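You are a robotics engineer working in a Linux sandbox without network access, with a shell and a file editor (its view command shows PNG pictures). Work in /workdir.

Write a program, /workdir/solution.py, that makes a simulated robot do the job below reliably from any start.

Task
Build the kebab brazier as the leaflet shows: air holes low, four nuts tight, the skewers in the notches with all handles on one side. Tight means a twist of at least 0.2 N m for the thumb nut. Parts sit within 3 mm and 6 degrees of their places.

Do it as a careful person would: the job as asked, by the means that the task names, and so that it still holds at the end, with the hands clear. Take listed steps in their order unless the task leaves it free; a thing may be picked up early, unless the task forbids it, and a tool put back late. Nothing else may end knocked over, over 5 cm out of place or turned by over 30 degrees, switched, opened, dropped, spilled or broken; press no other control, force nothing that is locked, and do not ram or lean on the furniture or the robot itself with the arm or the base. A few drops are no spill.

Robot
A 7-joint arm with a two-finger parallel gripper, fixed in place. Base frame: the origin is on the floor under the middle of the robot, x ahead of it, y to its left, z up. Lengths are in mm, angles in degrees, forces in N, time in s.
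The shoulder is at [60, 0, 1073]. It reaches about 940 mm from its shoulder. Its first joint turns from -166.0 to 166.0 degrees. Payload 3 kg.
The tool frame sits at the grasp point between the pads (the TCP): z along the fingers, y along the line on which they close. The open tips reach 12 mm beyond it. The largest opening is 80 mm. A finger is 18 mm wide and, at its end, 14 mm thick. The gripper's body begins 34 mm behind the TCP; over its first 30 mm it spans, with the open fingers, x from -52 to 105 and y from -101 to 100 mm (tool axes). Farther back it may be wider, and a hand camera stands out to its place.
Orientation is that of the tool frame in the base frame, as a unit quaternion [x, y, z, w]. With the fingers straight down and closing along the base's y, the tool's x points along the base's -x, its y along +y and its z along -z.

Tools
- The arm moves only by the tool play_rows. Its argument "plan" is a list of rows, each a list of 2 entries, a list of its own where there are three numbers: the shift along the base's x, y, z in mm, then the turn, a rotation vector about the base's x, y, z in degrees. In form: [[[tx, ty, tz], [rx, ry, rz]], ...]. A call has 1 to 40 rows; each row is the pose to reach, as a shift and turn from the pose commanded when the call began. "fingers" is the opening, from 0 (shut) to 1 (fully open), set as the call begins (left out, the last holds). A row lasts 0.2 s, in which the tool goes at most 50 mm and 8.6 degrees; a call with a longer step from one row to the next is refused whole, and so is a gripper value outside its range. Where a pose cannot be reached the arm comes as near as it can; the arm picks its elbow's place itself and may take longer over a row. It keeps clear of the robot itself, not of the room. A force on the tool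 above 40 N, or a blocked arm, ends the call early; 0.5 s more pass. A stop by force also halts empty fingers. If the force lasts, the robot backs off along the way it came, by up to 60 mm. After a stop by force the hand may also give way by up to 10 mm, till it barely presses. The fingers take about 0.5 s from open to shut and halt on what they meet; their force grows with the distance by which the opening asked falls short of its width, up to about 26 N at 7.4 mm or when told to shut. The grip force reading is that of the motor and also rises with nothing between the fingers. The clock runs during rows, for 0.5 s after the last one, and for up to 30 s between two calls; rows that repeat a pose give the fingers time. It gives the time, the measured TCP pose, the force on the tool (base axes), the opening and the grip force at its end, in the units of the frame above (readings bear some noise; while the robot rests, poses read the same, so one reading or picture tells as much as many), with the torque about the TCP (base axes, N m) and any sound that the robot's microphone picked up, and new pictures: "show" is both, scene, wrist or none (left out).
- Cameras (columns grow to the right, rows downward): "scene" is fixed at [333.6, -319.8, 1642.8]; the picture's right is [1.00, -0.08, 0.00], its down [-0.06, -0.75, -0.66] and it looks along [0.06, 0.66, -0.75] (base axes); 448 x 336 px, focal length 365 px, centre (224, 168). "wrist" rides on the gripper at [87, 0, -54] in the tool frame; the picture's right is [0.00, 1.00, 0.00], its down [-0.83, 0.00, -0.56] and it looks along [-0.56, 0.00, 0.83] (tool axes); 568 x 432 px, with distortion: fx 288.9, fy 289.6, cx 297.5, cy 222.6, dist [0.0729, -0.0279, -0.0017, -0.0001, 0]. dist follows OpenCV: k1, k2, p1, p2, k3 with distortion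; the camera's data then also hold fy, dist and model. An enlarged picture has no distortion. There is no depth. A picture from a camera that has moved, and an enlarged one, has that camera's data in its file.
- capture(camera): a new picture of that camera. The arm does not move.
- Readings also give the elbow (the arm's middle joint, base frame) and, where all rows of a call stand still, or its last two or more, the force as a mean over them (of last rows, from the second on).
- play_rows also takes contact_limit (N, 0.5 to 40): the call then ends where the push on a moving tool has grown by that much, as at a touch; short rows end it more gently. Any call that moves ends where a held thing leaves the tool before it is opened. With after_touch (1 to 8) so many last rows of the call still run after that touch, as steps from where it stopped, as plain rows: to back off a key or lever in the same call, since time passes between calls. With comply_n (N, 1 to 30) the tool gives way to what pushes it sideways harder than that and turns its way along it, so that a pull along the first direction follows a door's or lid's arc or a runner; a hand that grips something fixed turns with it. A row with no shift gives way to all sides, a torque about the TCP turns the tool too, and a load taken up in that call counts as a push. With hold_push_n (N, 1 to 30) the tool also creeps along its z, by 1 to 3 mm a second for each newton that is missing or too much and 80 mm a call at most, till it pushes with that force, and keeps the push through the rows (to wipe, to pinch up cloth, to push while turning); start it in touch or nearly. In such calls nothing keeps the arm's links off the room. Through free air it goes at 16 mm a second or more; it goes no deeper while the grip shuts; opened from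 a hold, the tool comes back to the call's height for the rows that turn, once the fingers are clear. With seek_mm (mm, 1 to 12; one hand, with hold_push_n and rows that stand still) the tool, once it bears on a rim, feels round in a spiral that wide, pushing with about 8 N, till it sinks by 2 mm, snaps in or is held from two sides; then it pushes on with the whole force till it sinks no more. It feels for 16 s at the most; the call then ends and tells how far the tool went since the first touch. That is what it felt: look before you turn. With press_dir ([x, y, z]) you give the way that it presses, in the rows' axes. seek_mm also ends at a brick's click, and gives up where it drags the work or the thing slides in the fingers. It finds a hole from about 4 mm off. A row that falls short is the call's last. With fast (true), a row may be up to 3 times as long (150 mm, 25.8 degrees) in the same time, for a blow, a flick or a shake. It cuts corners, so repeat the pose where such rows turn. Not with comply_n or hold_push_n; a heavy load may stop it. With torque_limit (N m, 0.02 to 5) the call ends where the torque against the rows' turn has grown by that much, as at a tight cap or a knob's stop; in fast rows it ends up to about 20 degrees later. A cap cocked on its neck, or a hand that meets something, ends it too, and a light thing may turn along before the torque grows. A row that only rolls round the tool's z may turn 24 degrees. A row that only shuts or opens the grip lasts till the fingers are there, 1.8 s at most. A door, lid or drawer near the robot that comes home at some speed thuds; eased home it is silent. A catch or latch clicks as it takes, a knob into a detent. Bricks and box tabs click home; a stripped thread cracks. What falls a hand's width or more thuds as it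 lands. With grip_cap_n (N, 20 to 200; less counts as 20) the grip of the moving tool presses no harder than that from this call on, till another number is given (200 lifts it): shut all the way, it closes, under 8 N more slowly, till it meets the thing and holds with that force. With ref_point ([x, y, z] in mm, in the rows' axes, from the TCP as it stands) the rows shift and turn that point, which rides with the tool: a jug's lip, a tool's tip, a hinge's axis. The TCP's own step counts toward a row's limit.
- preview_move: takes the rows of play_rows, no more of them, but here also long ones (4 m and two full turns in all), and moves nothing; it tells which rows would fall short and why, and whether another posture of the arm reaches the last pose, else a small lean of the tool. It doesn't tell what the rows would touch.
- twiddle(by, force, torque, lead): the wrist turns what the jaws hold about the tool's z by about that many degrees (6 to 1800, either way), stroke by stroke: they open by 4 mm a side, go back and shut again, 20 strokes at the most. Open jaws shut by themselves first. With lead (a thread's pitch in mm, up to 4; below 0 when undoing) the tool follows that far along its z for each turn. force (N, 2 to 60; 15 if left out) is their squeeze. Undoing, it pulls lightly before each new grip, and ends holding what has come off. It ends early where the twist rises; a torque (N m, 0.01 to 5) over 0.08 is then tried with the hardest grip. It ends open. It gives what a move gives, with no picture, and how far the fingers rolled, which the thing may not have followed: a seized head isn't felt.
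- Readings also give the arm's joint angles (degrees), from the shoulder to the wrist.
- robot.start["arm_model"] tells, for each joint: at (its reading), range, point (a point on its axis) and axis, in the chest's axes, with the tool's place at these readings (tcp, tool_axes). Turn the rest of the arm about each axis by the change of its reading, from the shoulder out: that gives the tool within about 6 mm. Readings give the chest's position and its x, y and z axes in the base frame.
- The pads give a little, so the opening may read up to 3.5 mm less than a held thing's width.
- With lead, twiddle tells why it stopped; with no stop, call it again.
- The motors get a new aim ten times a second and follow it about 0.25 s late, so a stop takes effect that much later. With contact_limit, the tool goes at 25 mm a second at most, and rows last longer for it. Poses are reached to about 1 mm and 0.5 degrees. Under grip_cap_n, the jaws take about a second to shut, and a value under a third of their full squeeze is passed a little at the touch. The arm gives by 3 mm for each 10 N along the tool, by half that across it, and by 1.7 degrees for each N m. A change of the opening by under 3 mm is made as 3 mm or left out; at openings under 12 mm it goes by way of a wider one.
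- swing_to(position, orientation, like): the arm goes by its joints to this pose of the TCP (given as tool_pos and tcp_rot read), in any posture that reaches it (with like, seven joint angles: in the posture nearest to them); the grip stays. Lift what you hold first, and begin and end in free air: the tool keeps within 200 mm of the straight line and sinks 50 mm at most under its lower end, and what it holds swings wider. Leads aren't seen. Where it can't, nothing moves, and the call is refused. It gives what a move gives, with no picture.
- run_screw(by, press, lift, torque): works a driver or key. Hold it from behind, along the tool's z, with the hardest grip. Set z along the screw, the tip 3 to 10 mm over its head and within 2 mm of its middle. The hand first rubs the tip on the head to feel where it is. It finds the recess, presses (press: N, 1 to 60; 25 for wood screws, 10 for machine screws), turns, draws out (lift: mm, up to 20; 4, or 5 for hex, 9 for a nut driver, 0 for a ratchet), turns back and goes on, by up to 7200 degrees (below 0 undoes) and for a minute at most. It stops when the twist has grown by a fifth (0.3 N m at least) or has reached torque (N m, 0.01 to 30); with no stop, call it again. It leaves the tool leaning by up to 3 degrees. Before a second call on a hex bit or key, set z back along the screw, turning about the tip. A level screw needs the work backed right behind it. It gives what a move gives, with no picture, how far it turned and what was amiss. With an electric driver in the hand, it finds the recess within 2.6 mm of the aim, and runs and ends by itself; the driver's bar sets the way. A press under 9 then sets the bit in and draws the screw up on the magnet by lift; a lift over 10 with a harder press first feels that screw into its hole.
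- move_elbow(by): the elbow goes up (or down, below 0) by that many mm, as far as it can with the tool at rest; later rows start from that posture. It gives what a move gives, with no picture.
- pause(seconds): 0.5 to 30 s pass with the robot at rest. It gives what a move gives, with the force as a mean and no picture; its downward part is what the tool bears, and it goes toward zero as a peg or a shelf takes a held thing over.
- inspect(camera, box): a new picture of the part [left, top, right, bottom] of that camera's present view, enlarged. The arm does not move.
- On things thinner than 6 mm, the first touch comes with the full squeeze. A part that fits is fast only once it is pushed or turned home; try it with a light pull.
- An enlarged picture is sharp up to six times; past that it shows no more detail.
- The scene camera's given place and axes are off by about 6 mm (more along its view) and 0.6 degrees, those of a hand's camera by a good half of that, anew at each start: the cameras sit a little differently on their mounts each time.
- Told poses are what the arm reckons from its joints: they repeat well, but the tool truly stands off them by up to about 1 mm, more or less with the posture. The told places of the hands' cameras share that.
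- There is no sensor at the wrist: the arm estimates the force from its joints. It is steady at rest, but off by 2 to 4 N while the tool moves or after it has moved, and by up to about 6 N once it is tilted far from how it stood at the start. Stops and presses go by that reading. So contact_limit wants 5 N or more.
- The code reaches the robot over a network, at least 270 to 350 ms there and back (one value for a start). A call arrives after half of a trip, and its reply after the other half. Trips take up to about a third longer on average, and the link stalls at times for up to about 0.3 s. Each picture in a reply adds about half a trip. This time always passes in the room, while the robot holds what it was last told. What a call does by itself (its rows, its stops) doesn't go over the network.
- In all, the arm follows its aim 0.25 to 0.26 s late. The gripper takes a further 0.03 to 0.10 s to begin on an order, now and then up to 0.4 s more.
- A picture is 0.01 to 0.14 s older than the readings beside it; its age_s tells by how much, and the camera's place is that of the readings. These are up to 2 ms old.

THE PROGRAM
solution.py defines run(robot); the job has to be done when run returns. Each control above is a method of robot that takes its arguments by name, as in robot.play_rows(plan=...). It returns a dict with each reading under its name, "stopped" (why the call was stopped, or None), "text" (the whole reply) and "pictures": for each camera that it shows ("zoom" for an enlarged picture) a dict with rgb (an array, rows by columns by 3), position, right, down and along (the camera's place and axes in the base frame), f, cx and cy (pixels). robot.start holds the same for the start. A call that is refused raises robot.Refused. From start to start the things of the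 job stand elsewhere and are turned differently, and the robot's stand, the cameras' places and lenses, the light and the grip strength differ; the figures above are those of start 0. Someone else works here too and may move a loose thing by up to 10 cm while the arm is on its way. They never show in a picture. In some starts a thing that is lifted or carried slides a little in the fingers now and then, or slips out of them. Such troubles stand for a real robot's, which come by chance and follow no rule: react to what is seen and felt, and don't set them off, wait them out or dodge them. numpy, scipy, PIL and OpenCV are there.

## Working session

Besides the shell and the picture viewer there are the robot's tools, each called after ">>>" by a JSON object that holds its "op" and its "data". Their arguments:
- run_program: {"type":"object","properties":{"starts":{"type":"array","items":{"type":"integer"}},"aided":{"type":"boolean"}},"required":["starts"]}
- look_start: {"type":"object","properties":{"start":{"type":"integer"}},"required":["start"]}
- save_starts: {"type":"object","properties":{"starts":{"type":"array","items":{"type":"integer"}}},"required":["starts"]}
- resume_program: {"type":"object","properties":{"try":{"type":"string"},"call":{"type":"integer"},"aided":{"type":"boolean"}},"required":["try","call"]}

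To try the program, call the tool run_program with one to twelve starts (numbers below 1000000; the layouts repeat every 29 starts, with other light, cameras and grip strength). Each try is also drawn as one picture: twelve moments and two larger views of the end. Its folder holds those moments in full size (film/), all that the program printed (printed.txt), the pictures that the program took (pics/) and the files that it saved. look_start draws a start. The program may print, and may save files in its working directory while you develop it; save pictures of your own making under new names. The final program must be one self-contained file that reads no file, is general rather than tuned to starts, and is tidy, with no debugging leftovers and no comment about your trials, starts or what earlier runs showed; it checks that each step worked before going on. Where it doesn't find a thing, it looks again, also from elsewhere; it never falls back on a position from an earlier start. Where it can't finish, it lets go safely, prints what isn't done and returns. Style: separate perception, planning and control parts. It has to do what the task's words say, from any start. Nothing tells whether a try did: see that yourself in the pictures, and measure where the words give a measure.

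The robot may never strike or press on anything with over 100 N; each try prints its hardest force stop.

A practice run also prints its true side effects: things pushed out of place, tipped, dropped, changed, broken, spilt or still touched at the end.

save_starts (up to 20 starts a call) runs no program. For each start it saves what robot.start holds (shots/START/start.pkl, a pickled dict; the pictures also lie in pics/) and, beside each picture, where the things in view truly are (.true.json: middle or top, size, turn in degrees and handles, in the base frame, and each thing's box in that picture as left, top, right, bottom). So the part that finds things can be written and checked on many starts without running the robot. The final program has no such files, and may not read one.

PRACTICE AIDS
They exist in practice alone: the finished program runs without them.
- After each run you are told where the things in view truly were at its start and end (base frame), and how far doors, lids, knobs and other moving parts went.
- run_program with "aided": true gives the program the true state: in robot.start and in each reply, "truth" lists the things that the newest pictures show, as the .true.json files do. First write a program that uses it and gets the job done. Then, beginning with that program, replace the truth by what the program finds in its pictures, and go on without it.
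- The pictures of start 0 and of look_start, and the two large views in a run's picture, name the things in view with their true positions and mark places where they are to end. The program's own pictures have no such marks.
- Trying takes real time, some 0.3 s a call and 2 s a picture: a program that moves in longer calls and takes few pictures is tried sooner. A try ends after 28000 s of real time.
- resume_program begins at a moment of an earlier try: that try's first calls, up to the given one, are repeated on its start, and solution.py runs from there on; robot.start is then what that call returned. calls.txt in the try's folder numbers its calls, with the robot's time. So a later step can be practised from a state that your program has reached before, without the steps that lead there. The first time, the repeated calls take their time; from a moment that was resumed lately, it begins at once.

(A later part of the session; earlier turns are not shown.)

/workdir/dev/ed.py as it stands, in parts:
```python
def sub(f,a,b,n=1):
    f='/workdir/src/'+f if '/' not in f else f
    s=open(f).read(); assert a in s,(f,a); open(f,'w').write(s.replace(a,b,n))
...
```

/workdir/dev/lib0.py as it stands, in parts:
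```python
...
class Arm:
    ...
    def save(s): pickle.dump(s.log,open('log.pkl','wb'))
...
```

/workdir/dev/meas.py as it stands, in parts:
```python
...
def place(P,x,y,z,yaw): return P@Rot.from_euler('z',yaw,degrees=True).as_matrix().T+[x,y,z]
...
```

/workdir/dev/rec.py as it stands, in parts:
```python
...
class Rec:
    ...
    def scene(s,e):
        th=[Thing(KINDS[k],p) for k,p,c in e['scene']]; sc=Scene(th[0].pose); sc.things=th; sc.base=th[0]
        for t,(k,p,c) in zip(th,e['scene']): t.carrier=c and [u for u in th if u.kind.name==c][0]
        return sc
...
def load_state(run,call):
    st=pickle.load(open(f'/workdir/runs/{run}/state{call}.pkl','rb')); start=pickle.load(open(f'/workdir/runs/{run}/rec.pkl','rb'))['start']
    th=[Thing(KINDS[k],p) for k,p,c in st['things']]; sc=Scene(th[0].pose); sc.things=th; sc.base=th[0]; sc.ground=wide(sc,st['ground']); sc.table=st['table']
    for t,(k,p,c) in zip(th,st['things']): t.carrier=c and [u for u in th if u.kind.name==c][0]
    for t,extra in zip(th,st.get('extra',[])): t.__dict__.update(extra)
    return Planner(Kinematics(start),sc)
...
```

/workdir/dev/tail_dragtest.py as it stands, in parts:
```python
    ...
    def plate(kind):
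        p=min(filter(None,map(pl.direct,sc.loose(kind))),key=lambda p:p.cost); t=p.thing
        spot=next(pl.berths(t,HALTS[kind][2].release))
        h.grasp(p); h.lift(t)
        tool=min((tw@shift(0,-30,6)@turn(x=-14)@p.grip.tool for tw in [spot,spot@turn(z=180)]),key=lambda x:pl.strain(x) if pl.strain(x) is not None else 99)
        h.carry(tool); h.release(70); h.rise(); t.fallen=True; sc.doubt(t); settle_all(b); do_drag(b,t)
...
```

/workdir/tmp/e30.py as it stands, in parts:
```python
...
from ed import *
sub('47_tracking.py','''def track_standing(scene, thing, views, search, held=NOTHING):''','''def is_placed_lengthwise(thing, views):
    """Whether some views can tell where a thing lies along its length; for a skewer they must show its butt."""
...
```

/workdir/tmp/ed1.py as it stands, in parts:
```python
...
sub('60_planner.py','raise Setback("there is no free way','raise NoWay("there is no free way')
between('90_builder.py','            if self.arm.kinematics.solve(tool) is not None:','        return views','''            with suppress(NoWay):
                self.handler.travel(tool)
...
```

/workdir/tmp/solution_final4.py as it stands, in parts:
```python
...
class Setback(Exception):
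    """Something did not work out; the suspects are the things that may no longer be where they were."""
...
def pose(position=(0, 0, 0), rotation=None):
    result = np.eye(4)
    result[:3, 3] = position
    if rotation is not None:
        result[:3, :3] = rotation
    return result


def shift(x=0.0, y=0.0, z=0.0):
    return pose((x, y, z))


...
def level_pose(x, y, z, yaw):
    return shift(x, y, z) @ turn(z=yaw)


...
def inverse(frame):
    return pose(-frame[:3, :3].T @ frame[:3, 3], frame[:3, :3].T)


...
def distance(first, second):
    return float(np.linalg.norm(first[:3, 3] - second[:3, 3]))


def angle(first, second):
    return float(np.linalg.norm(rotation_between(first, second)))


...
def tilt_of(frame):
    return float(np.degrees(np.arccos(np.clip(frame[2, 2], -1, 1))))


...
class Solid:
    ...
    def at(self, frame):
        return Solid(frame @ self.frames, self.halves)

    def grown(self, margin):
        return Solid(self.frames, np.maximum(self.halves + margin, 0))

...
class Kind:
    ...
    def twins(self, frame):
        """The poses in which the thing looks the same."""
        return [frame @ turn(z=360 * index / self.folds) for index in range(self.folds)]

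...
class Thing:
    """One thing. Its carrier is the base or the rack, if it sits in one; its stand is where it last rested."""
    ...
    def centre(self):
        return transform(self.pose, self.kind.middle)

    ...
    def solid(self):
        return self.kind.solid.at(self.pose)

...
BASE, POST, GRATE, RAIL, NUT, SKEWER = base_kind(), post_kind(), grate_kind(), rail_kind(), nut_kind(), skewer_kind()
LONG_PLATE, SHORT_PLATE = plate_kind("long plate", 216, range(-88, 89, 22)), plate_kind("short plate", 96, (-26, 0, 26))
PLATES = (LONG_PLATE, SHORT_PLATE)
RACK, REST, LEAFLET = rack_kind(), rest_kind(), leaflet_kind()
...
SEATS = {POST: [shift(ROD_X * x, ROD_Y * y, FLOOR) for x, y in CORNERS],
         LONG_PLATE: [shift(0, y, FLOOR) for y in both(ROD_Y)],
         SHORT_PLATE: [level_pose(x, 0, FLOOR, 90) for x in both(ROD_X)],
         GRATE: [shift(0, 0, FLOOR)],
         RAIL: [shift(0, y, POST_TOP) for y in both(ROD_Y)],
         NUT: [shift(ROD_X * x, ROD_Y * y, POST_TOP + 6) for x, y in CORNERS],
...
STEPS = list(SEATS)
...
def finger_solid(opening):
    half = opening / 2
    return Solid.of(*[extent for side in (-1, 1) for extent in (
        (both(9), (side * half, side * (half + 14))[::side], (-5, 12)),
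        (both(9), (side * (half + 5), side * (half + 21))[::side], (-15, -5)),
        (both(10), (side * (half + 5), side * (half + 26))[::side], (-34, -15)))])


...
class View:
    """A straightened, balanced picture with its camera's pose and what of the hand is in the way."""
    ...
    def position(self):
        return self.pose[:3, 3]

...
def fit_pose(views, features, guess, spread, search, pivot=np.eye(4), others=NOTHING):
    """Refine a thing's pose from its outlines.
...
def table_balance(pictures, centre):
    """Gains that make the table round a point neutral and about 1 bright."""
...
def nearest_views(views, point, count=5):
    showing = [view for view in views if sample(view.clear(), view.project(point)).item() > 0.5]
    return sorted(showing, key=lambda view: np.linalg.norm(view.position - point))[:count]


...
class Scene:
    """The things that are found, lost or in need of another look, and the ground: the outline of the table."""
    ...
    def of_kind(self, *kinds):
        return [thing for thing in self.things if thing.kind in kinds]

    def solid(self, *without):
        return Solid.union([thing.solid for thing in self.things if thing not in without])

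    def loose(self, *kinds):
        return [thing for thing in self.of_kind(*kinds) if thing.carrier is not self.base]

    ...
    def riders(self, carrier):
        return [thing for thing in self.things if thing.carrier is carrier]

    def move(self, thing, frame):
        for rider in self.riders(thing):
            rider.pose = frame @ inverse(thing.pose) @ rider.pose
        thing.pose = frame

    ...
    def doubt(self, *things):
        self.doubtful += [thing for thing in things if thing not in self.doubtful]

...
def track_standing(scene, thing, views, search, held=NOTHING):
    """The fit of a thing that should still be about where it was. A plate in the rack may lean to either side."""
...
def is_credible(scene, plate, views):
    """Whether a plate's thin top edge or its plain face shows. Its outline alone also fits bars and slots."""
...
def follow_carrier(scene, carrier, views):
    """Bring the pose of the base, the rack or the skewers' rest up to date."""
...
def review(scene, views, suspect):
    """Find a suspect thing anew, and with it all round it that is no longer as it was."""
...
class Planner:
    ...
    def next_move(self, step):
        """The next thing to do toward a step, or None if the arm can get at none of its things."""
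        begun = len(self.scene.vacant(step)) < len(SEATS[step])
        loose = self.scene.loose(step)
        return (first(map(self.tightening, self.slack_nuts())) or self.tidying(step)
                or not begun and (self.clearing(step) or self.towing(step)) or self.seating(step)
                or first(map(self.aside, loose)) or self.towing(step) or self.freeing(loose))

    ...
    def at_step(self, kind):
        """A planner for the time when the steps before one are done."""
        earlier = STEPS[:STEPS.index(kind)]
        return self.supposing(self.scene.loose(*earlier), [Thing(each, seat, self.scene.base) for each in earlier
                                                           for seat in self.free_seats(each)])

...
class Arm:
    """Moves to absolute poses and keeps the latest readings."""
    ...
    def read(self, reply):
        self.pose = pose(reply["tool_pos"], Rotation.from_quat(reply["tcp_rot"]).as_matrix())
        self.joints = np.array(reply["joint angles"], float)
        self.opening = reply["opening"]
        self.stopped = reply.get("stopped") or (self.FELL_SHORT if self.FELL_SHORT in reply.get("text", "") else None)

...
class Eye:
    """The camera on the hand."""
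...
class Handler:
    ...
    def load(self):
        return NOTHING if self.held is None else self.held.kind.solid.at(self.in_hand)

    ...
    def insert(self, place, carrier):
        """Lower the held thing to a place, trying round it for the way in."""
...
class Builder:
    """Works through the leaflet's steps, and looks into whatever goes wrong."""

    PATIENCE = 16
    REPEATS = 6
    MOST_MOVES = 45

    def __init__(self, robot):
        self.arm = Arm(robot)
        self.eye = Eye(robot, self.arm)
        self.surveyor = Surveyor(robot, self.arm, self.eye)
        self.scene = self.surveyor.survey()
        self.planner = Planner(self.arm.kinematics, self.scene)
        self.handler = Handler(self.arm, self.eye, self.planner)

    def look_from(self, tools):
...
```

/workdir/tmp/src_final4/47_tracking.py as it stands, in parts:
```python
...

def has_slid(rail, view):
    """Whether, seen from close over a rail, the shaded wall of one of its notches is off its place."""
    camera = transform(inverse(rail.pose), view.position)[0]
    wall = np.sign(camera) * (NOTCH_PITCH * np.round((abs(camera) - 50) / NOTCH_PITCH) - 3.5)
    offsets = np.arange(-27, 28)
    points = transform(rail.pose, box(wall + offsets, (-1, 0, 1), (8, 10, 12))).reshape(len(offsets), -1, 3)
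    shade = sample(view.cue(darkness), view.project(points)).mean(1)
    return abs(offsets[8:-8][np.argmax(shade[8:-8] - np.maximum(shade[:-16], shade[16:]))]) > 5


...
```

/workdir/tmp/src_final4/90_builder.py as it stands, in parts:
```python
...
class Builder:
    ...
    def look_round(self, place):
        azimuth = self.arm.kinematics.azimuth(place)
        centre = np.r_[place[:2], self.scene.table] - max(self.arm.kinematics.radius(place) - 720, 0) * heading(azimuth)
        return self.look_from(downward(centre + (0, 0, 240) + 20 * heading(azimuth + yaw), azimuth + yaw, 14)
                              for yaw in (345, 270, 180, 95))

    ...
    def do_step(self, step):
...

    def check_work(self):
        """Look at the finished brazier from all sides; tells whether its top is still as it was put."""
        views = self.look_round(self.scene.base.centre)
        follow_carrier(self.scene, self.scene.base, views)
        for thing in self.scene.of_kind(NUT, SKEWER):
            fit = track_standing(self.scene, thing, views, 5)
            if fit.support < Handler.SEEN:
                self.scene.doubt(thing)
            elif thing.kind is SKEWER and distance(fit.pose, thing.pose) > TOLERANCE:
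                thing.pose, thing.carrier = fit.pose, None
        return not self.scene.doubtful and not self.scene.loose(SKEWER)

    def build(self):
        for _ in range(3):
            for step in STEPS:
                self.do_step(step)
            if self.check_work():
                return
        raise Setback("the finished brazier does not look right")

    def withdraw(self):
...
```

View /workdir/tmp/m2.png

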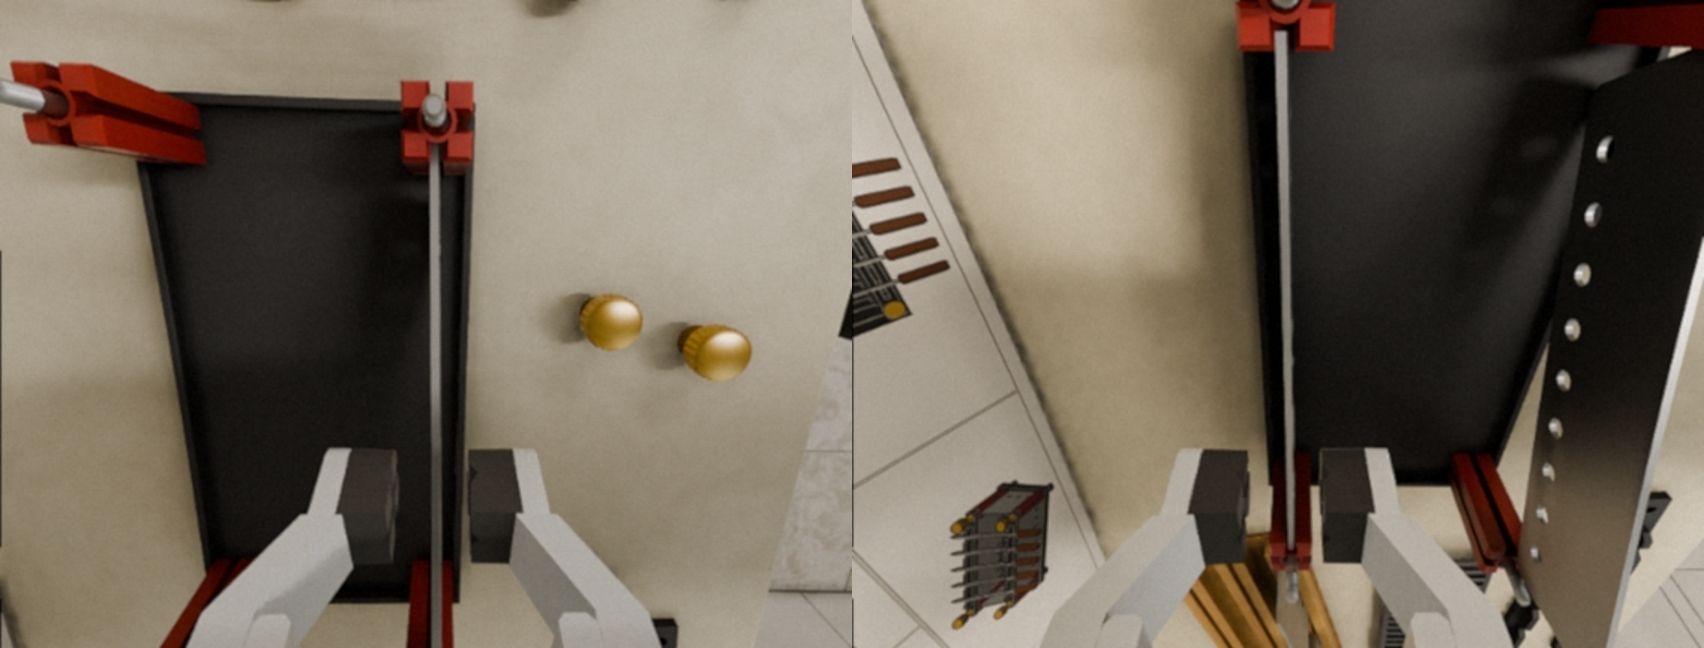

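```bash
cd /workdir && python3 - <<'E'
import sys; sys.path.insert(0,'dev')
from ed import sub
sub('90_builder.py','''    def check_work(self):
        """Look at the finished brazier from all sides; tells whether its top is still as it was put."""
        views = self.look_round(self.scene.base.centre)
        follow_carrier(self.scene, self.scene.base, views)
        for thing in self.scene.of_kind(NUT, SKEWER):
            fit = track_standing(self.scene, thing, views, 5)
''','''    def check_work(self, kinds):
        """Look at the brazier from all sides; tells whether its parts of some kinds are still as they were put."""
        views = self.look_round(self.scene.base.centre)
        follow_carrier(self.scene, self.scene.base, views)
        for thing in [rider for rider in self.scene.riders(self.scene.base) if rider.kind in kinds]:
            fit = track_standing(self.scene, thing, views, 5)
''')
sub('90_builder.py','''        return not self.scene.doubtful and not self.scene.loose(SKEWER)

    def build(self):
        for _ in range(3):
            for step in STEPS:
                self.do_step(step)
            if self.check_work():
                return
        raise Setback("the finished brazier does not look right")
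''','''        return not self.scene.doubtful and not self.scene.loose(kinds[-1])

    def build_up_to(self, kinds):
        """Do the steps up to that of the last of some kinds, till the parts of those kinds are seen to be in place."""
        for _ in range(3):
            for step in STEPS[:STEPS.index(kinds[-1]) + 1]:
                self.do_step(step)
            if self.check_work(kinds):
                return
        raise Setback(f"the {kinds[-1].name}s do not look right")

    def build(self):
        for kinds in ((LONG_PLATE,), PLATES, (NUT, SKEWER)):
            self.build_up_to(kinds)
''')
E
python3 dev/build.py >/dev/null
cat > tmp/w1.py <<'E'
import sys,time,json,glob; sys.path.insert(0,'/workdir/dev')
from rec import *
def pic(f): return dict(json.load(open(f[:-4]+'.json')),rgb=np.array(Image.open(f).convert('RGB')))
for arg in sys.argv[1:]:
    run,x,y=arg.split(':'); d=f'/workdir/runs/{run}'; c=np.array([float(x),float(y),740.])
    num=lambda g:int(g.split('/')[-1].split('_')[0])
    A=sorted((g for g in glob.glob(d+'/pics/*.png') if '/000_' not in g),key=num); F=[g for g in A if 'wrist' in g]
    P=[pic(f) for f in F[:13]]; bal=table_balance(P,c)
    mk=lambda p:View(p,np.eye(4),bal)
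    V=[mk(p) for p in P]; base=fit_pose(nearest_views(V,c),BASE.features,level_pose(*c,-45),(5,5,5,0,0,3),8).pose
    sc=Scene(base); sc.things+=[Thing(k,base@s,sc.base) for k in (POST,*PLATES) for s in SEATS[k]]+[Thing(RACK,shift(5000))]
    calls=[l.split() for l in open(d+'/calls.txt')]
    out=[]
    for f in F[30:62]:
        v=mk(pic(f))
        if np.linalg.norm(v.position[:2]-c[:2])>170: continue
        r=[track_standing(sc,t,[v],5) for t in sc.of_kind(*PLATES)]
        out.append(f"{num(f)}: "+' '.join(f"{q.support:.2f}/{q.tried:3d}" for q in r))
    print(run,base[:3,3].round(1),*out,sep='\n',flush=True)
E
export OMP_NUM_THREADS=1 OPENBLAS_NUM_THREADS=1
(timeout 70 python3 tmp/w1.py 066_start310:447:449 066_start316:592:380 > tmp/wa.txt 2>&1 &  timeout 70 python3 tmp/w1.py 066_start311:521:380 066_start309:593:381 > tmp/wb.txt 2>&1; wait); paste tmp/wa.txt tmp/wb.txt
```

```text
066_start310	066_start311
[450.6 448.2 740. ]	[520.9 377.8 740.2]
148: 0.05/192 0.04/197 0.69/105 0.00/  0	160: 0.81/204 0.32/216 0.24/ 83 0.36/140
162: 0.19/183 0.15/183 0.00/  0 0.49/ 98	170: 0.85/231 0.05/252 0.32/ 81 0.34/183
171: 0.14/180 0.04/181 0.00/  0 0.40/106	184: 0.07/233 0.18/205 0.42/ 72 0.35/184
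186: 0.78/204 0.38/216 0.26/ 72 0.30/140	194: 0.09/195 0.32/231 0.38/ 81 0.39/ 97
225: 0.80/233 0.18/235 0.00/  0 0.58/139	208: 1.00/180 0.67/186 0.00/  0 0.48/ 93
240: 0.35/218 0.64/204 0.14/ 73 0.24/180	218: 1.00/175 0.67/183 0.00/  0 1.00/108
249: 0.37/184 0.30/308 0.30/ 81 0.31/156	232: 0.73/180 1.00/172 0.38/120 0.00/  0
263: 0.86/180 0.67/185 0.00/  0 0.44/ 94	242: 0.59/177 1.00/167 0.53/100 0.00/  0
273: 0.41/175 0.67/180 0.00/  0 0.65/144	256: 0.70/224 0.38/223 0.62/ 90 0.00/  0
287: 0.42/181 0.13/174 0.52/ 89 0.00/  0	258: 0.33/245 0.49/244 0.36/ 87 0.00/  0
297: 0.43/174 0.13/168 0.60/136 0.00/  0	264: 0.04/258 0.66/257 0.50/ 90 0.00/  0
311: 0.27/222 0.36/223 0.33/ 91 0.00/  0	279: 0.08/177 0.56/242 0.57/ 87 0.00/  0
313: 0.17/246 0.39/243 0.45/ 84 0.00/  0	281: 0.10/137 0.49/267 0.45/ 96 0.00/  0
318: 0.08/257 0.64/255 0.62/102 0.00/  0	295: 0.07/191 0.63/188 0.54/ 76 0.93/160
323: 0.20/166 0.51/192 0.66/ 68 0.96/ 71	310: 0.64/242 0.69/228 0.54/ 85 0.00/  0
326: 0.17/169 0.63/172 0.66/ 64 0.98/ 90	312: 0.61/270 0.68/186 0.35/112 0.00/  0
329: 0.63/192 0.67/165 0.67/ 69 0.67/ 72	326: 0.65/186 0.70/208 0.36/ 90 0.92/160
332: 0.57/171 0.95/165 0.72/ 89 0.88/ 64	066_start309
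336: 0.13/222 0.68/220 0.66/ 79 0.00/  0	[592.3 382.3 740. ]
338: 0.07/302 0.23/306 0.65/108 0.00/  0	165: 0.00/  0 0.28/179 0.00/  0 0.38/120
066_start316	173: 0.00/  0 0.00/175 0.00/  0 0.33/204
[593.9 379.9 741.4]	176: 0.00/  0 0.71/189 0.00/ 94 0.00/  0
163: 0.73/204 0.10/214 0.35/ 72 0.22/188	178: 0.00/  0 0.72/ 76 0.00/124 0.00/  0
173: 0.82/231 0.05/247 0.12/ 83 0.26/188	215: 0.81/199 0.02/211 0.39/ 72 0.26/183
187: 0.87/219 0.66/201 0.39/ 70 0.27/188	225: 0.62/300 0.00/220 0.40/ 97 0.43/243
197: 0.99/189 0.54/308 0.35/ 98 0.33/224	239: 0.67/213 0.78/198 0.29/ 69 0.28/186
234: 1.00/177 0.67/183 0.00/  0 0.39/122	249: 0.69/195 0.80/223 0.28/ 81 0.37/170
276: 1.00/171 0.66/178 0.00/  0 0.60/140	263: 1.00/173 0.67/180 0.00/  0 0.48/122
290: 0.99/195 0.66/200 0.43/122 0.00/  0	272: 1.00/168 0.67/177 0.00/  0 0.70/105
332: 1.00/186 0.67/195 0.64/140 0.00/  0	277: 0.67/165 0.99/187 0.00/ 66 0.97/ 76
336: 0.83/168 1.00/190 0.67/ 66 1.00/ 75	280: 0.99/171 0.97/167 0.08/ 66 1.00/ 88
339: 0.97/172 0.67/168 0.67/ 66 0.73/ 89	283: 1.00/192 0.66/166 0.35/ 72 0.67/ 69
342: 1.00/192 0.66/166 0.67/ 72 0.67/ 69	286: 0.73/169 0.67/171 0.88/ 89 0.67/ 66
345: 0.66/169 0.98/171 0.78/ 89 0.67/ 66	300: 0.67/183 0.67/180 0.65/ 92 0.00/  0
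359: 0.45/225 0.48/223 0.47/ 78 0.00/  0	310: 0.67/182 0.69/177 0.77/105 0.00/  0
361: 0.62/248 0.45/246 0.23/ 86 0.00/  0	
367: 0.92/257 0.63/259 0.69/ 88 0.00/  0	
381: 0.88/187 0.40/326 0.51/ 85 0.00/  0	
383: 1.00/132 0.35/360 0.49/112 0.00/  0	
```

```bash
cd /workdir && cat > tmp/w2.py <<'E'
import sys,time,json,glob; sys.path.insert(0,'/workdir/dev')
from rec import *
def pic(f): return dict(json.load(open(f[:-4]+'.json')),rgb=np.array(Image.open(f).convert('RGB')))
for arg in sys.argv[1:]:
    run,x,y,yaw,ns=arg.split(':'); d=f'/workdir/runs/{run}'; c=np.array([float(x),float(y),740.])
    num=lambda g:int(g.split('/')[-1].split('_')[0])
    F=sorted((g for g in glob.glob(d+'/pics/*_wrist.png') if '/000_' not in g),key=num)
    bal=table_balance([pic(f) for f in F[:13]],c)
    for label,fs in (('mid',[f for f in F if str(num(f)) in ns.split(',')]),('end',F[-4:])):
      if not fs: continue
      V=[View(pic(f),np.eye(4),bal) for f in fs]; base=level_pose(*c,float(yaw))
      sc=Scene(base); sc.things+=[Thing(k,base@s,sc.base) for k in ((POST,*PLATES) if label=='mid' else STEPS) for s in SEATS[k]]+[Thing(RACK,shift(5000))]
      follow_carrier(sc,sc.base,V); print(run,label,sc.base.pose[:3,3].round(1))
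      for t in sc.of_kind(*PLATES):
        q=track_standing(sc,t,V,5); o=sc.solid(t).grown(-0.5)
        top=fit_pose(V,t.kind.features[1:],t.pose,(2,2,0,0,0,1),3,others=o)
        print('  ',t.kind.name,t.centre.round(),f"all {q.support:.2f}/{q.tried} d{distance(q.pose,t.pose):.1f}  top {top.support:.2f}/{top.tried} d{distance(top.pose,t.pose):.1f}",'cred',is_credible(sc,t,V),flush=True)
E
export OMP_NUM_THREADS=1 OPENBLAS_NUM_THREADS=1
(timeout 60 python3 tmp/w2.py 066_start310:447:449:-47:323,326,329,332 066_start316:592:380:-46:336,339,342,345 > tmp/wa.txt 2>&1 &  timeout 60 python3 tmp/w2.py 066_start309:593:381:-45:277,280,283,286 066_start311:521:380:-45:0 > tmp/wb.txt 2>&1; wait); cat tmp/wa.txt tmp/wb.txt
python3 - <<'E'
from PIL import Image
L=[('310',n) for n in (323,326,329,332)]+[('309',n) for n in (277,280,283,286)]
im=Image.new('RGB',(4*426,2*324))
for i,(s,n) in enumerate(L): im.paste(Image.open(f'/workdir/runs/066_start{s}/pics/{n}_wrist.png').convert('RGB').resize((426,324)),((i%4)*426,(i//4)*324))
im.save('/workdir/tmp/m2.png')
E
```

```text
066_start310 mid [447. 449. 740.]
   long plate [407. 411. 788.] all 0.26/697 d0.3  top 0.22/464 d0.2 cred True
   long plate [487. 487. 788.] all 0.52/695 d0.9  top 0.41/463 d0.9 cred True
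   short plate [369. 533. 788.] all 0.41/290 d4.2  top 0.22/193 d0.6 cred True
   short plate [525. 365. 788.] all 0.54/318 d8.8  top 0.44/197 d0.7 cred True
066_start310 end [447. 449. 740.]
   long plate [407. 411. 788.] all 0.00/0 d0.0  top 0.00/0 d0.0 cred True
   long plate [487. 487. 788.] all 0.00/0 d0.0  top 0.00/0 d0.0 cred True
   short plate [369. 533. 788.] all 0.45/288 d3.9  top 0.26/191 d0.3 cred True
   short plate [525. 365. 788.] all 0.45/285 d1.8  top 0.26/193 d0.2 cred True
066_start316 mid [592. 380. 740.]
   long plate [552. 342. 788.] all 0.57/697 d1.6  top 0.55/463 d1.1 cred True
   long plate [632. 418. 788.] all 0.51/689 d4.5  top 0.40/460 d1.0 cred True
   short plate [512. 463. 788.] all 0.47/294 d3.8  top 0.32/195 d0.3 cred True
   short plate [672. 297. 788.] all 0.63/297 d1.6  top 0.50/198 d1.1 cred True
066_start316 end [592. 380. 740.]
   long plate [552. 342. 788.] all 0.00/0 d0.0  top 0.00/0 d0.0 cred True
   long plate [632. 418. 788.] all 0.00/0 d0.0  top 0.00/0 d0.0 cred True
   short plate [512. 463. 788.] all 0.47/283 d3.7  top 0.33/192 d0.7 cred True
   short plate [672. 297. 788.] all 0.44/288 d1.0  top 0.53/192 d0.5 cred True
066_start309 mid [591.7 376.5 740. ]
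   long plate [553. 338. 788.] all 0.76/701 d4.7  top 0.51/464 d1.9 cred True
   long plate [631. 415. 788.] all 0.57/694 d1.8  top 0.50/464 d1.5 cred True
   short plate [511. 458. 788.] all 0.31/291 d4.0  top 0.20/195 d0.5 cred True
   short plate [672. 295. 788.] all 0.62/297 d3.9  top 0.51/199 d1.1 cred True
066_start309 end [593. 381. 740.]
   long plate [554. 342. 788.] all 0.00/0 d0.0  top 0.00/0 d0.0 cred True
   long plate [632. 420. 788.] all 0.00/0 d0.0  top 0.00/0 d0.0 cred True
   short plate [512. 462. 788.] all 0.67/288 d2.6  top 0.40/192 d0.0 cred True
   short plate [674. 300. 788.] all 0.64/290 d1.7  top 0.51/192 d1.0 cred True
066_start311 end [521. 380. 740.]
   long plate [482. 341. 788.] all 0.00/0 d0.0  top 0.00/0 d0.0 cred True
   long plate [560. 419. 788.] all 0.00/0 d0.0  top 0.00/0 d0.0 cred True
   short plate [440. 461. 788.] all 0.46/291 d5.0  top 0.30/192 d0.3 cred True
   short plate [602. 299. 788.] all 0.35/284 d0.8  top 0.36/190 d0.7 cred True
```

View /workdir/tmp/m2.png

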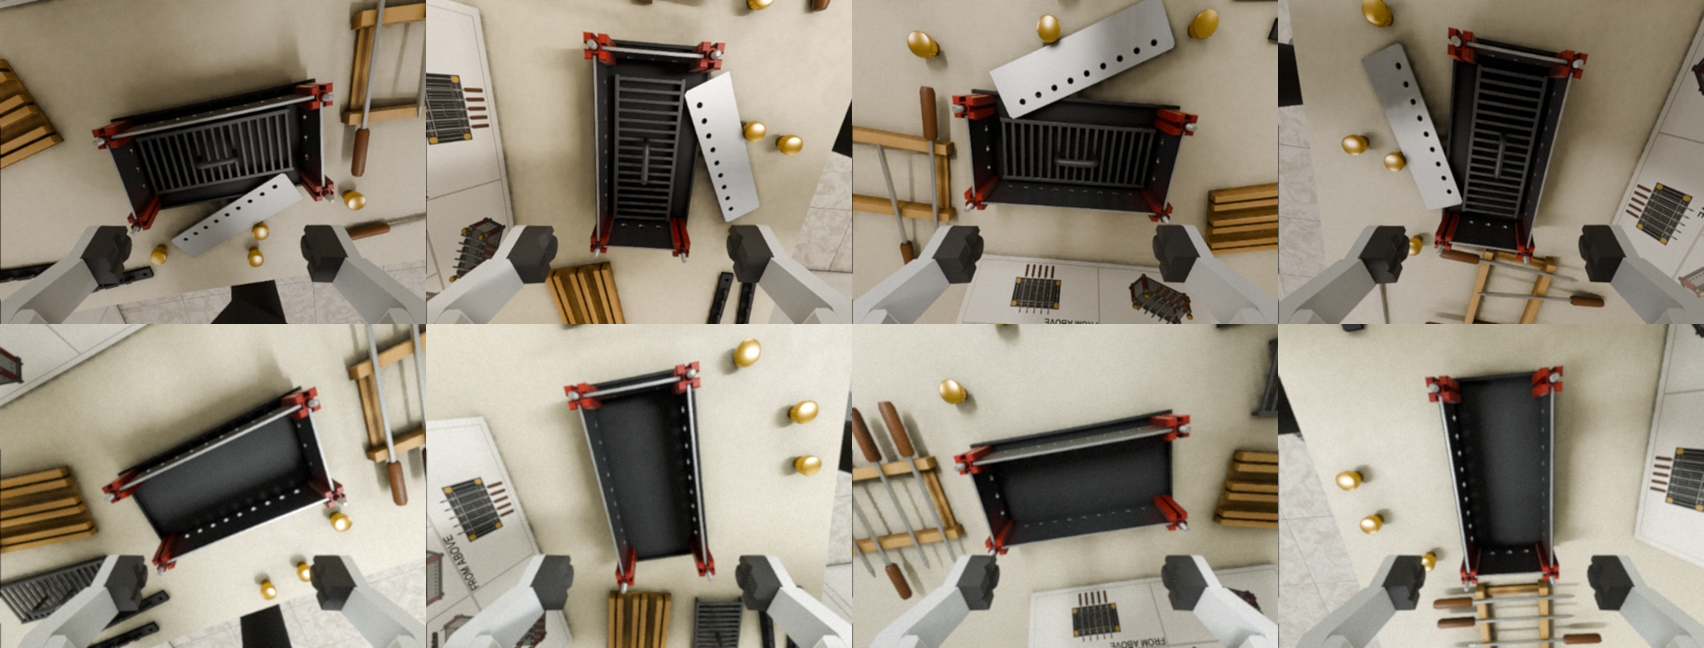

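>>> {"op": "save_starts", "data": {"starts": [309,310,316]}}

```text
shots/309: start.pkl, pics/000_scene.true.json, pics/000_wrist.true.json
shots/310: start.pkl, pics/000_scene.true.json, pics/000_wrist.true.json
shots/316: start.pkl, pics/000_scene.true.json, pics/000_wrist.true.json
```

```bash
cd /workdir && cat > tmp/w3.py <<'E'
import sys,time,json,glob; sys.path.insert(0,'/workdir/dev')
from rec import *
def pic(f): return dict(json.load(open(f[:-4]+'.json')),rgb=np.array(Image.open(f).convert('RGB')))
num=lambda g:int(g.split('/')[-1].split('_')[0])
for arg in sys.argv[1:]:
  s,ns=arg.split(':'); d=f'/workdir/runs/066_start{s}'; start=pickle.load(open(f'/workdir/shots/{s}/start.pkl','rb'))
  F=sorted((g for g in glob.glob(d+'/pics/*_wrist.png') if '/000_' not in g),key=num)
  class Fake:
    Refused=KeyError
    def __init__(s): s.start=start; s.i=0; s.rep=dict(start)
    def swing_to(s,position,orientation,like):
        c=pic(F[s.i]); cam=View(c).told; t=cam@inverse(mount); t[:3,3]=position
        s.rep=dict(s.rep,tool_pos=position,tcp_rot=Rotation.from_matrix(t[:3,:3]).as_quat()); s.rep['joint angles']=like; return s.rep
    def pause(s,**k): return s.rep
    def capture(s,camera): s.i+=1; return dict(pictures=dict(wrist=pic(F[s.i-1])))
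  r=Fake(); mount=Eye(r,Arm(r)).mount; b=Builder(r); sc=b.scene
  st=dict(things=[(t.kind.name,t.pose.copy(),t.carrier and t.carrier.kind.name) for t in sc.things],lost=[],extra=[dict(fallen=t.fallen,tight=t.tight,home=t.home) for t in sc.things],ground=sc.ground,table=sc.table,corr=b.eye.correction,bal=b.eye.balance,mount=mount)
  pickle.dump(st,open(d+'/state0.pkl','wb')); pickle.dump(dict(start=start),open(d+'/rec.pkl','wb'))
  def view(f): c=pic(f); return View(c,st['corr'],st['bal'],finger_solid(80).at(View(c).told@inverse(mount)))
  V=[view(f) for f in F if str(num(f)) in ns.split(',')]
  pl=b.planner.at_step(GRATE); sc=pl.scene
  follow_carrier(sc,sc.base,V); print(s,sc.base.pose[:3,3].round(1))
  for t in sc.of_kind(*PLATES):
        q=track_standing(sc,t,V,5); o=sc.solid(t).grown(-0.5)
        top=fit_pose(V,t.kind.features[1:],t.pose,(2,2,0,0,0,1),3,others=o)
        print('  ',t.kind.name,t.centre.round(),f"all {q.support:.2f}/{q.tried} d{distance(q.pose,t.pose):.1f}  top {top.support:.2f}/{top.tried} d{distance(top.pose,t.pose):.1f}",flush=True)
  if s=='310':
    t=min(sc.of_kind(LONG_PLATE),key=lambda t:t.centre[0]); t0=time.time(); review(sc,V,t); print('lost',[x.kind.name for x in sc.lost],t.centre.round(),round(tilt_of(t.pose)),t.carrier and t.carrier.kind.name,time.time()-t0,flush=True)
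    p=pl.next_move(LONG_PLATE); print(p and (p.action,p.thing.kind.name,round(p.cost)),time.time()-t0,flush=True)
E
export OMP_NUM_THREADS=1 OPENBLAS_NUM_THREADS=1
(timeout 100 python3 tmp/w3.py 310:323,326,329,332 > tmp/wa.txt 2>&1 &  timeout 100 python3 tmp/w3.py 309:277,280,283,286 316:336,339,342,345 > tmp/wb.txt 2>&1; wait); cat tmp/wa.txt tmp/wb.txt
```

```text
310 [450.9 453.3 740. ]
   long plate [412. 415. 788.] all 0.42/706 d4.2  top 0.27/471 d0.1
   long plate [490. 492. 788.] all 0.59/703 d2.4  top 0.61/469 d0.1
   short plate [370. 535. 788.] all 0.41/293 d1.3  top 0.44/196 d1.2
   short plate [532. 372. 788.] all 0.67/299 d0.4  top 0.66/199 d0.3
lost ['nut'] [370. 372. 754.] 101 None 31.337647438049316
('turn', 'long plate', 42) 31.607588529586792
309 [592.6 379.8 739.5]
   long plate [554. 341. 787.] all 0.84/695 d0.6  top 0.87/462 d0.7
   long plate [632. 419. 787.] all 0.84/692 d4.0  top 0.88/457 d1.1
   short plate [512. 462. 787.] all 0.23/315 d5.1  top 0.18/195 d0.8
   short plate [674. 298. 787.] all 0.69/298 d0.4  top 0.76/199 d0.6
316 [594.3 381.2 740.2]
   long plate [555. 342. 788.] all 0.71/720 d1.3  top 0.60/480 d0.8
   long plate [633. 420. 788.] all 0.56/710 d0.2  top 0.59/473 d0.4
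   short plate [513. 463. 788.] all 0.47/300 d1.1  top 0.56/199 d0.8
   short plate [675. 300. 788.] all 0.62/308 d2.2  top 0.66/203 d0.4
```

```bash
cd /workdir && python3 - <<'E'
import sys; sys.path.insert(0,'dev')
from ed import sub
sub('47_tracking.py','''def has_slid(rail, view):''','''def top_support(scene, plate, views):
    """The share of a seated plate's top edge that shows. Its foot is easily taken for the rim of the base."""
    edge, others = plate.kind.features[1:], scene.solid(plate).grown(-0.5)
    return max(fit_pose(views, edge, plate.pose @ shift(y=aside), (1, 1, 0, 0, 0, 0.5), 2, others=others).support
               for aside in (0, 2, -2, 4, -4))


def has_slid(rail, view):''')
E
python3 dev/build.py >/dev/null
cat > tmp/w4.py <<'E'
import sys,time,json,glob; sys.path.insert(0,'/workdir/dev')
from rec import *
def pic(f): return dict(json.load(open(f[:-4]+'.json')),rgb=np.array(Image.open(f).convert('RGB')))
for arg in sys.argv[1:]:
  s,ns=arg.split(':'); run=f'066_start{s}'; d=f'/workdir/runs/{run}'; st=pickle.load(open(d+'/state0.pkl','rb'))
  def view(f): c=pic(f); return View(c,st['corr'],st['bal'],finger_solid(80).at(View(c).told@inverse(st['mount'])))
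  V=[view(f'{d}/pics/{n}_wrist.png') for n in ns.split(',')]
  sc=load_state(run,0).at_step(GRATE).scene
  follow_carrier(sc,sc.base,V); print(s,sc.base.pose[:3,3].round(1),[round(top_support(sc,t,V),2) for t in sc.of_kind(*PLATES)],flush=True)
  x,y,yaw={'310':(447,449,-47),'309':(593,381,-45),'316':(592,380,-46)}[s]
  sc.move(sc.base,min(BASE.twins(level_pose(x,y,740,yaw)),key=lambda p:angle(p,sc.base.pose)))
  follow_carrier(sc,sc.base,V); print(s,sc.base.pose[:3,3].round(1),[round(top_support(sc,t,V),2) for t in sc.of_kind(*PLATES)],flush=True)
E
export OMP_NUM_THREADS=1 OPENBLAS_NUM_THREADS=1
(timeout 60 python3 tmp/w4.py 310:323,326,329,332 > tmp/wa.txt 2>&1 &  timeout 60 python3 tmp/w4.py 309:277,280,283,286 316:336,339,342,345 > tmp/wb.txt 2>&1; wait); cat tmp/wa.txt tmp/wb.txt
```

```text
310 [450.9 453.3 740. ] [0.38, 0.63, 0.52, 0.65]
310 [447. 449. 740.] [0.23, 0.46, 0.48, 0.59]
309 [592.6 379.8 739.5] [0.87, 0.88, 0.24, 0.76]
309 [592.6 379.9 740. ] [0.88, 0.88, 0.24, 0.77]
316 [594.3 381.2 740.2] [0.65, 0.59, 0.56, 0.64]
316 [594.2 381.2 740. ] [0.66, 0.6, 0.56, 0.6]
```

```bash
cd /workdir && cat > tmp/w4.py <<'E'
import sys,time,json,glob; sys.path.insert(0,'/workdir/dev')
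from rec import *
def pic(f): return dict(json.load(open(f[:-4]+'.json')),rgb=np.array(Image.open(f).convert('RGB')))
for arg in sys.argv[1:]:
  s,ns=arg.split(':'); run=f'066_start{s}'; d=f'/workdir/runs/{run}'; st=pickle.load(open(d+'/state0.pkl','rb'))
  def view(f): c=pic(f); return View(c,st['corr'],st['bal'],finger_solid(80).at(View(c).told@inverse(st['mount'])))
  V=[view(f'{d}/pics/{n}_wrist.png') for n in ns.split(',')]
  sc=load_state(run,0).at_step(GRATE).scene
  follow_carrier(sc,sc.base,V); print(s)
  for t in sc.of_kind(*PLATES):
    o=sc.solid(t).grown(-0.5); e=t.kind.features
    for name,f in (('mirror',e[1:]),('steel',e[:1])):
      q=[fit_pose([v],f,t.pose,(2,2,0,0,0,1),3,others=o) for v in V]
      print('  ',t.kind.name,name,[f"{x.support:.2f}/{x.tried}" for x in q],round(sum(x.count for x in q)/sum(x.tried for x in q),2),flush=True)
E
export OMP_NUM_THREADS=1 OPENBLAS_NUM_THREADS=1
(timeout 60 python3 tmp/w4.py 310:323,326,329,332 > tmp/wa.txt 2>&1 &  timeout 60 python3 tmp/w4.py 309:277,280,283,286 316:336,339,342,345 > tmp/wb.txt 2>&1; wait); cat tmp/wa.txt tmp/wb.txt
```

```text
310
   long plate mirror ['0.15/112', '0.39/114', '0.36/129', '0.35/116'] 0.32
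   long plate steel ['0.00/112', '0.26/114', '0.07/130', '0.08/116'] 0.1
   long plate mirror ['0.51/130', '0.50/114', '0.56/111', '0.96/114'] 0.63
   long plate steel ['0.89/130', '0.61/114', '0.34/111', '0.54/114'] 0.61
   short plate mirror ['0.54/46', '0.51/43', '0.55/47', '1.00/60'] 0.68
   short plate steel ['0.48/46', '0.26/43', '0.53/47', '0.70/60'] 0.51
   short plate mirror ['1.00/49', '0.56/59', '0.50/48', '0.93/43'] 0.73
   short plate steel ['0.92/49', '0.60/60', '0.52/48', '0.81/43'] 0.7
309
   long plate mirror ['0.69/110', '1.00/113', '1.00/128', '0.78/112'] 0.87
   long plate steel ['0.13/110', '0.25/112', '0.36/128', '0.08/112'] 0.21
   long plate mirror ['1.00/125', '0.98/111', '0.50/109', '0.98/112'] 0.87
   long plate steel ['0.56/125', '0.52/111', '0.18/110', '0.54/112'] 0.45
   short plate mirror ['0.00/45', '0.00/44', '0.19/48', '0.47/58'] 0.18
   short plate steel ['0.00/45', '0.00/44', '0.00/48', '0.00/58'] 0.0
   short plate mirror ['0.94/50', '1.00/59', '0.52/46', '0.52/44'] 0.77
   short plate steel ['0.24/50', '0.31/59', '0.20/46', '0.25/44'] 0.25
316
   long plate mirror ['0.37/113', '0.50/118', '1.00/132', '0.87/116'] 0.7
   long plate steel ['0.15/114', '0.47/118', '0.83/132', '0.55/116'] 0.51
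   long plate mirror ['1.00/129', '0.59/115', '0.56/113', '1.00/116'] 0.79
   long plate steel ['0.59/128', '0.56/114', '0.28/114', '0.56/116'] 0.5
   short plate mirror ['0.52/46', '0.52/44', '0.54/48', '1.00/61'] 0.67
   short plate steel ['0.33/46', '0.57/44', '0.29/48', '0.51/61'] 0.43
   short plate mirror ['1.00/52', '1.00/60', '0.53/47', '0.66/44'] 0.82
   short plate steel ['0.31/52', '0.35/60', '0.32/47', '0.50/44'] 0.36
```

```bash
cd /workdir && cp tmp/src_final4/47_tracking.py tmp/src_final4/90_builder.py src/ && python3 - <<'E'
import sys; sys.path.insert(0,'dev')
from ed import sub
sub('47_tracking.py','''def has_slid(rail, view):''','''def top_support(scene, plate, views):
    """The share of a seated plate's top edge that shows. Its foot is easily taken for the rim of the base."""
    edge, others = plate.kind.features[1:], scene.solid(plate).grown(-0.5)
    fits = [fit_pose([view], edge, plate.pose, (2, 2, 0, 0, 0, 1), 3, others=others) for view in views]
    return sum(fit.count for fit in fits) / max(sum(fit.tried for fit in fits), 1)


def has_slid(rail, view):''')
sub('90_builder.py','''    MOST_MOVES = 45
''','''    MOST_MOVES = 45
    STANDING = 0.45
''')
sub('90_builder.py','''    def check_work(self):
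        """Look at the finished brazier from all sides; tells whether its top is still as it was put."""
        views = self.look_round(self.scene.base.centre)
        follow_carrier(self.scene, self.scene.base, views)
''','''    def check_walls(self, views):
        """Tells whether the plates that were put in still stand in their posts."""
        for plate in self.scene.of_kind(*PLATES):
            if plate.carrier is self.scene.base and top_support(self.scene, plate, views) < self.STANDING:
                self.scene.doubt(plate)
        return not self.scene.doubtful

    def check_top(self, views):
        """Tells whether the nuts and the skewers are still as they were put."""
''')
sub('90_builder.py','''    def build(self):
        for _ in range(3):
            for step in STEPS:
                self.do_step(step)
            if self.check_work():
                return
        raise Setback("the finished brazier does not look right")
''','''    def build_up_to(self, last, check):
        """Do the steps up to a given one, till the brazier passes a check from all sides."""
        for _ in range(3):
            for step in STEPS[:STEPS.index(last) + 1]:
                self.do_step(step)
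            views = self.look_round(self.scene.base.centre)
            follow_carrier(self.scene, self.scene.base, views)
            if check(views):
                return
        raise Setback(f"the brazier does not look right after the {last.name}s")

    def build(self):
        self.build_up_to(LONG_PLATE, self.check_walls)
        self.build_up_to(SHORT_PLATE, self.check_walls)
        self.build_up_to(SKEWER, self.check_top)
''')
E
python3 dev/build.py >/dev/null; awk 'length>120' solution.py | wc -l; diff tmp/solution_final4.py solution.py | grep -c '^[<>]'; grep -n check_work solution.py
cat > tmp/w5.py <<'E'
import sys,json; sys.path.insert(0,'/workdir/dev')
from rec import *
def pic(f): return dict(json.load(open(f[:-4]+'.json')),rgb=np.array(Image.open(f).convert('RGB')))
for s,ns in (('310',(323,326,329,332)),('316',(336,339,342,345))):
  run=f'066_start{s}'; d=f'/workdir/runs/{run}'; st=pickle.load(open(d+'/state0.pkl','rb'))
  def view(f): c=pic(f); return View(c,st['corr'],st['bal'],finger_solid(80).at(View(c).told@inverse(st['mount'])))
  V=[view(f'{d}/pics/{n}_wrist.png') for n in ns]
  b=Builder.__new__(Builder); b.scene=load_state(run,0).at_step(GRATE).scene; b.scene.doubtful=[]
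  b.do_step=lambda step:None; b.look_round=lambda p:V
  try: b.build_up_to(SHORT_PLATE,b.check_walls); print(s,'passes')
  except Setback as e: print(s,e,[t.centre.round() for t in b.scene.doubtful])
E
timeout 40 python3 tmp/w5.py; python3 -c "import ast;ast.parse(open('solution.py').read())"; tail -5 solution.py; cp solution.py tmp/solution_final5.py; rm -rf tmp/src_final5; cp -r src tmp/src_final5
```

```text
0
37
310 the brazier does not look right after the short plates [array([412., 415., 788.])]
316 passes
    try:
        builder.build()
    except Exception as trouble:
        builder.withdraw()
        print(f"Not done: {trouble}.", *builder.undone(), sep="\n")
```

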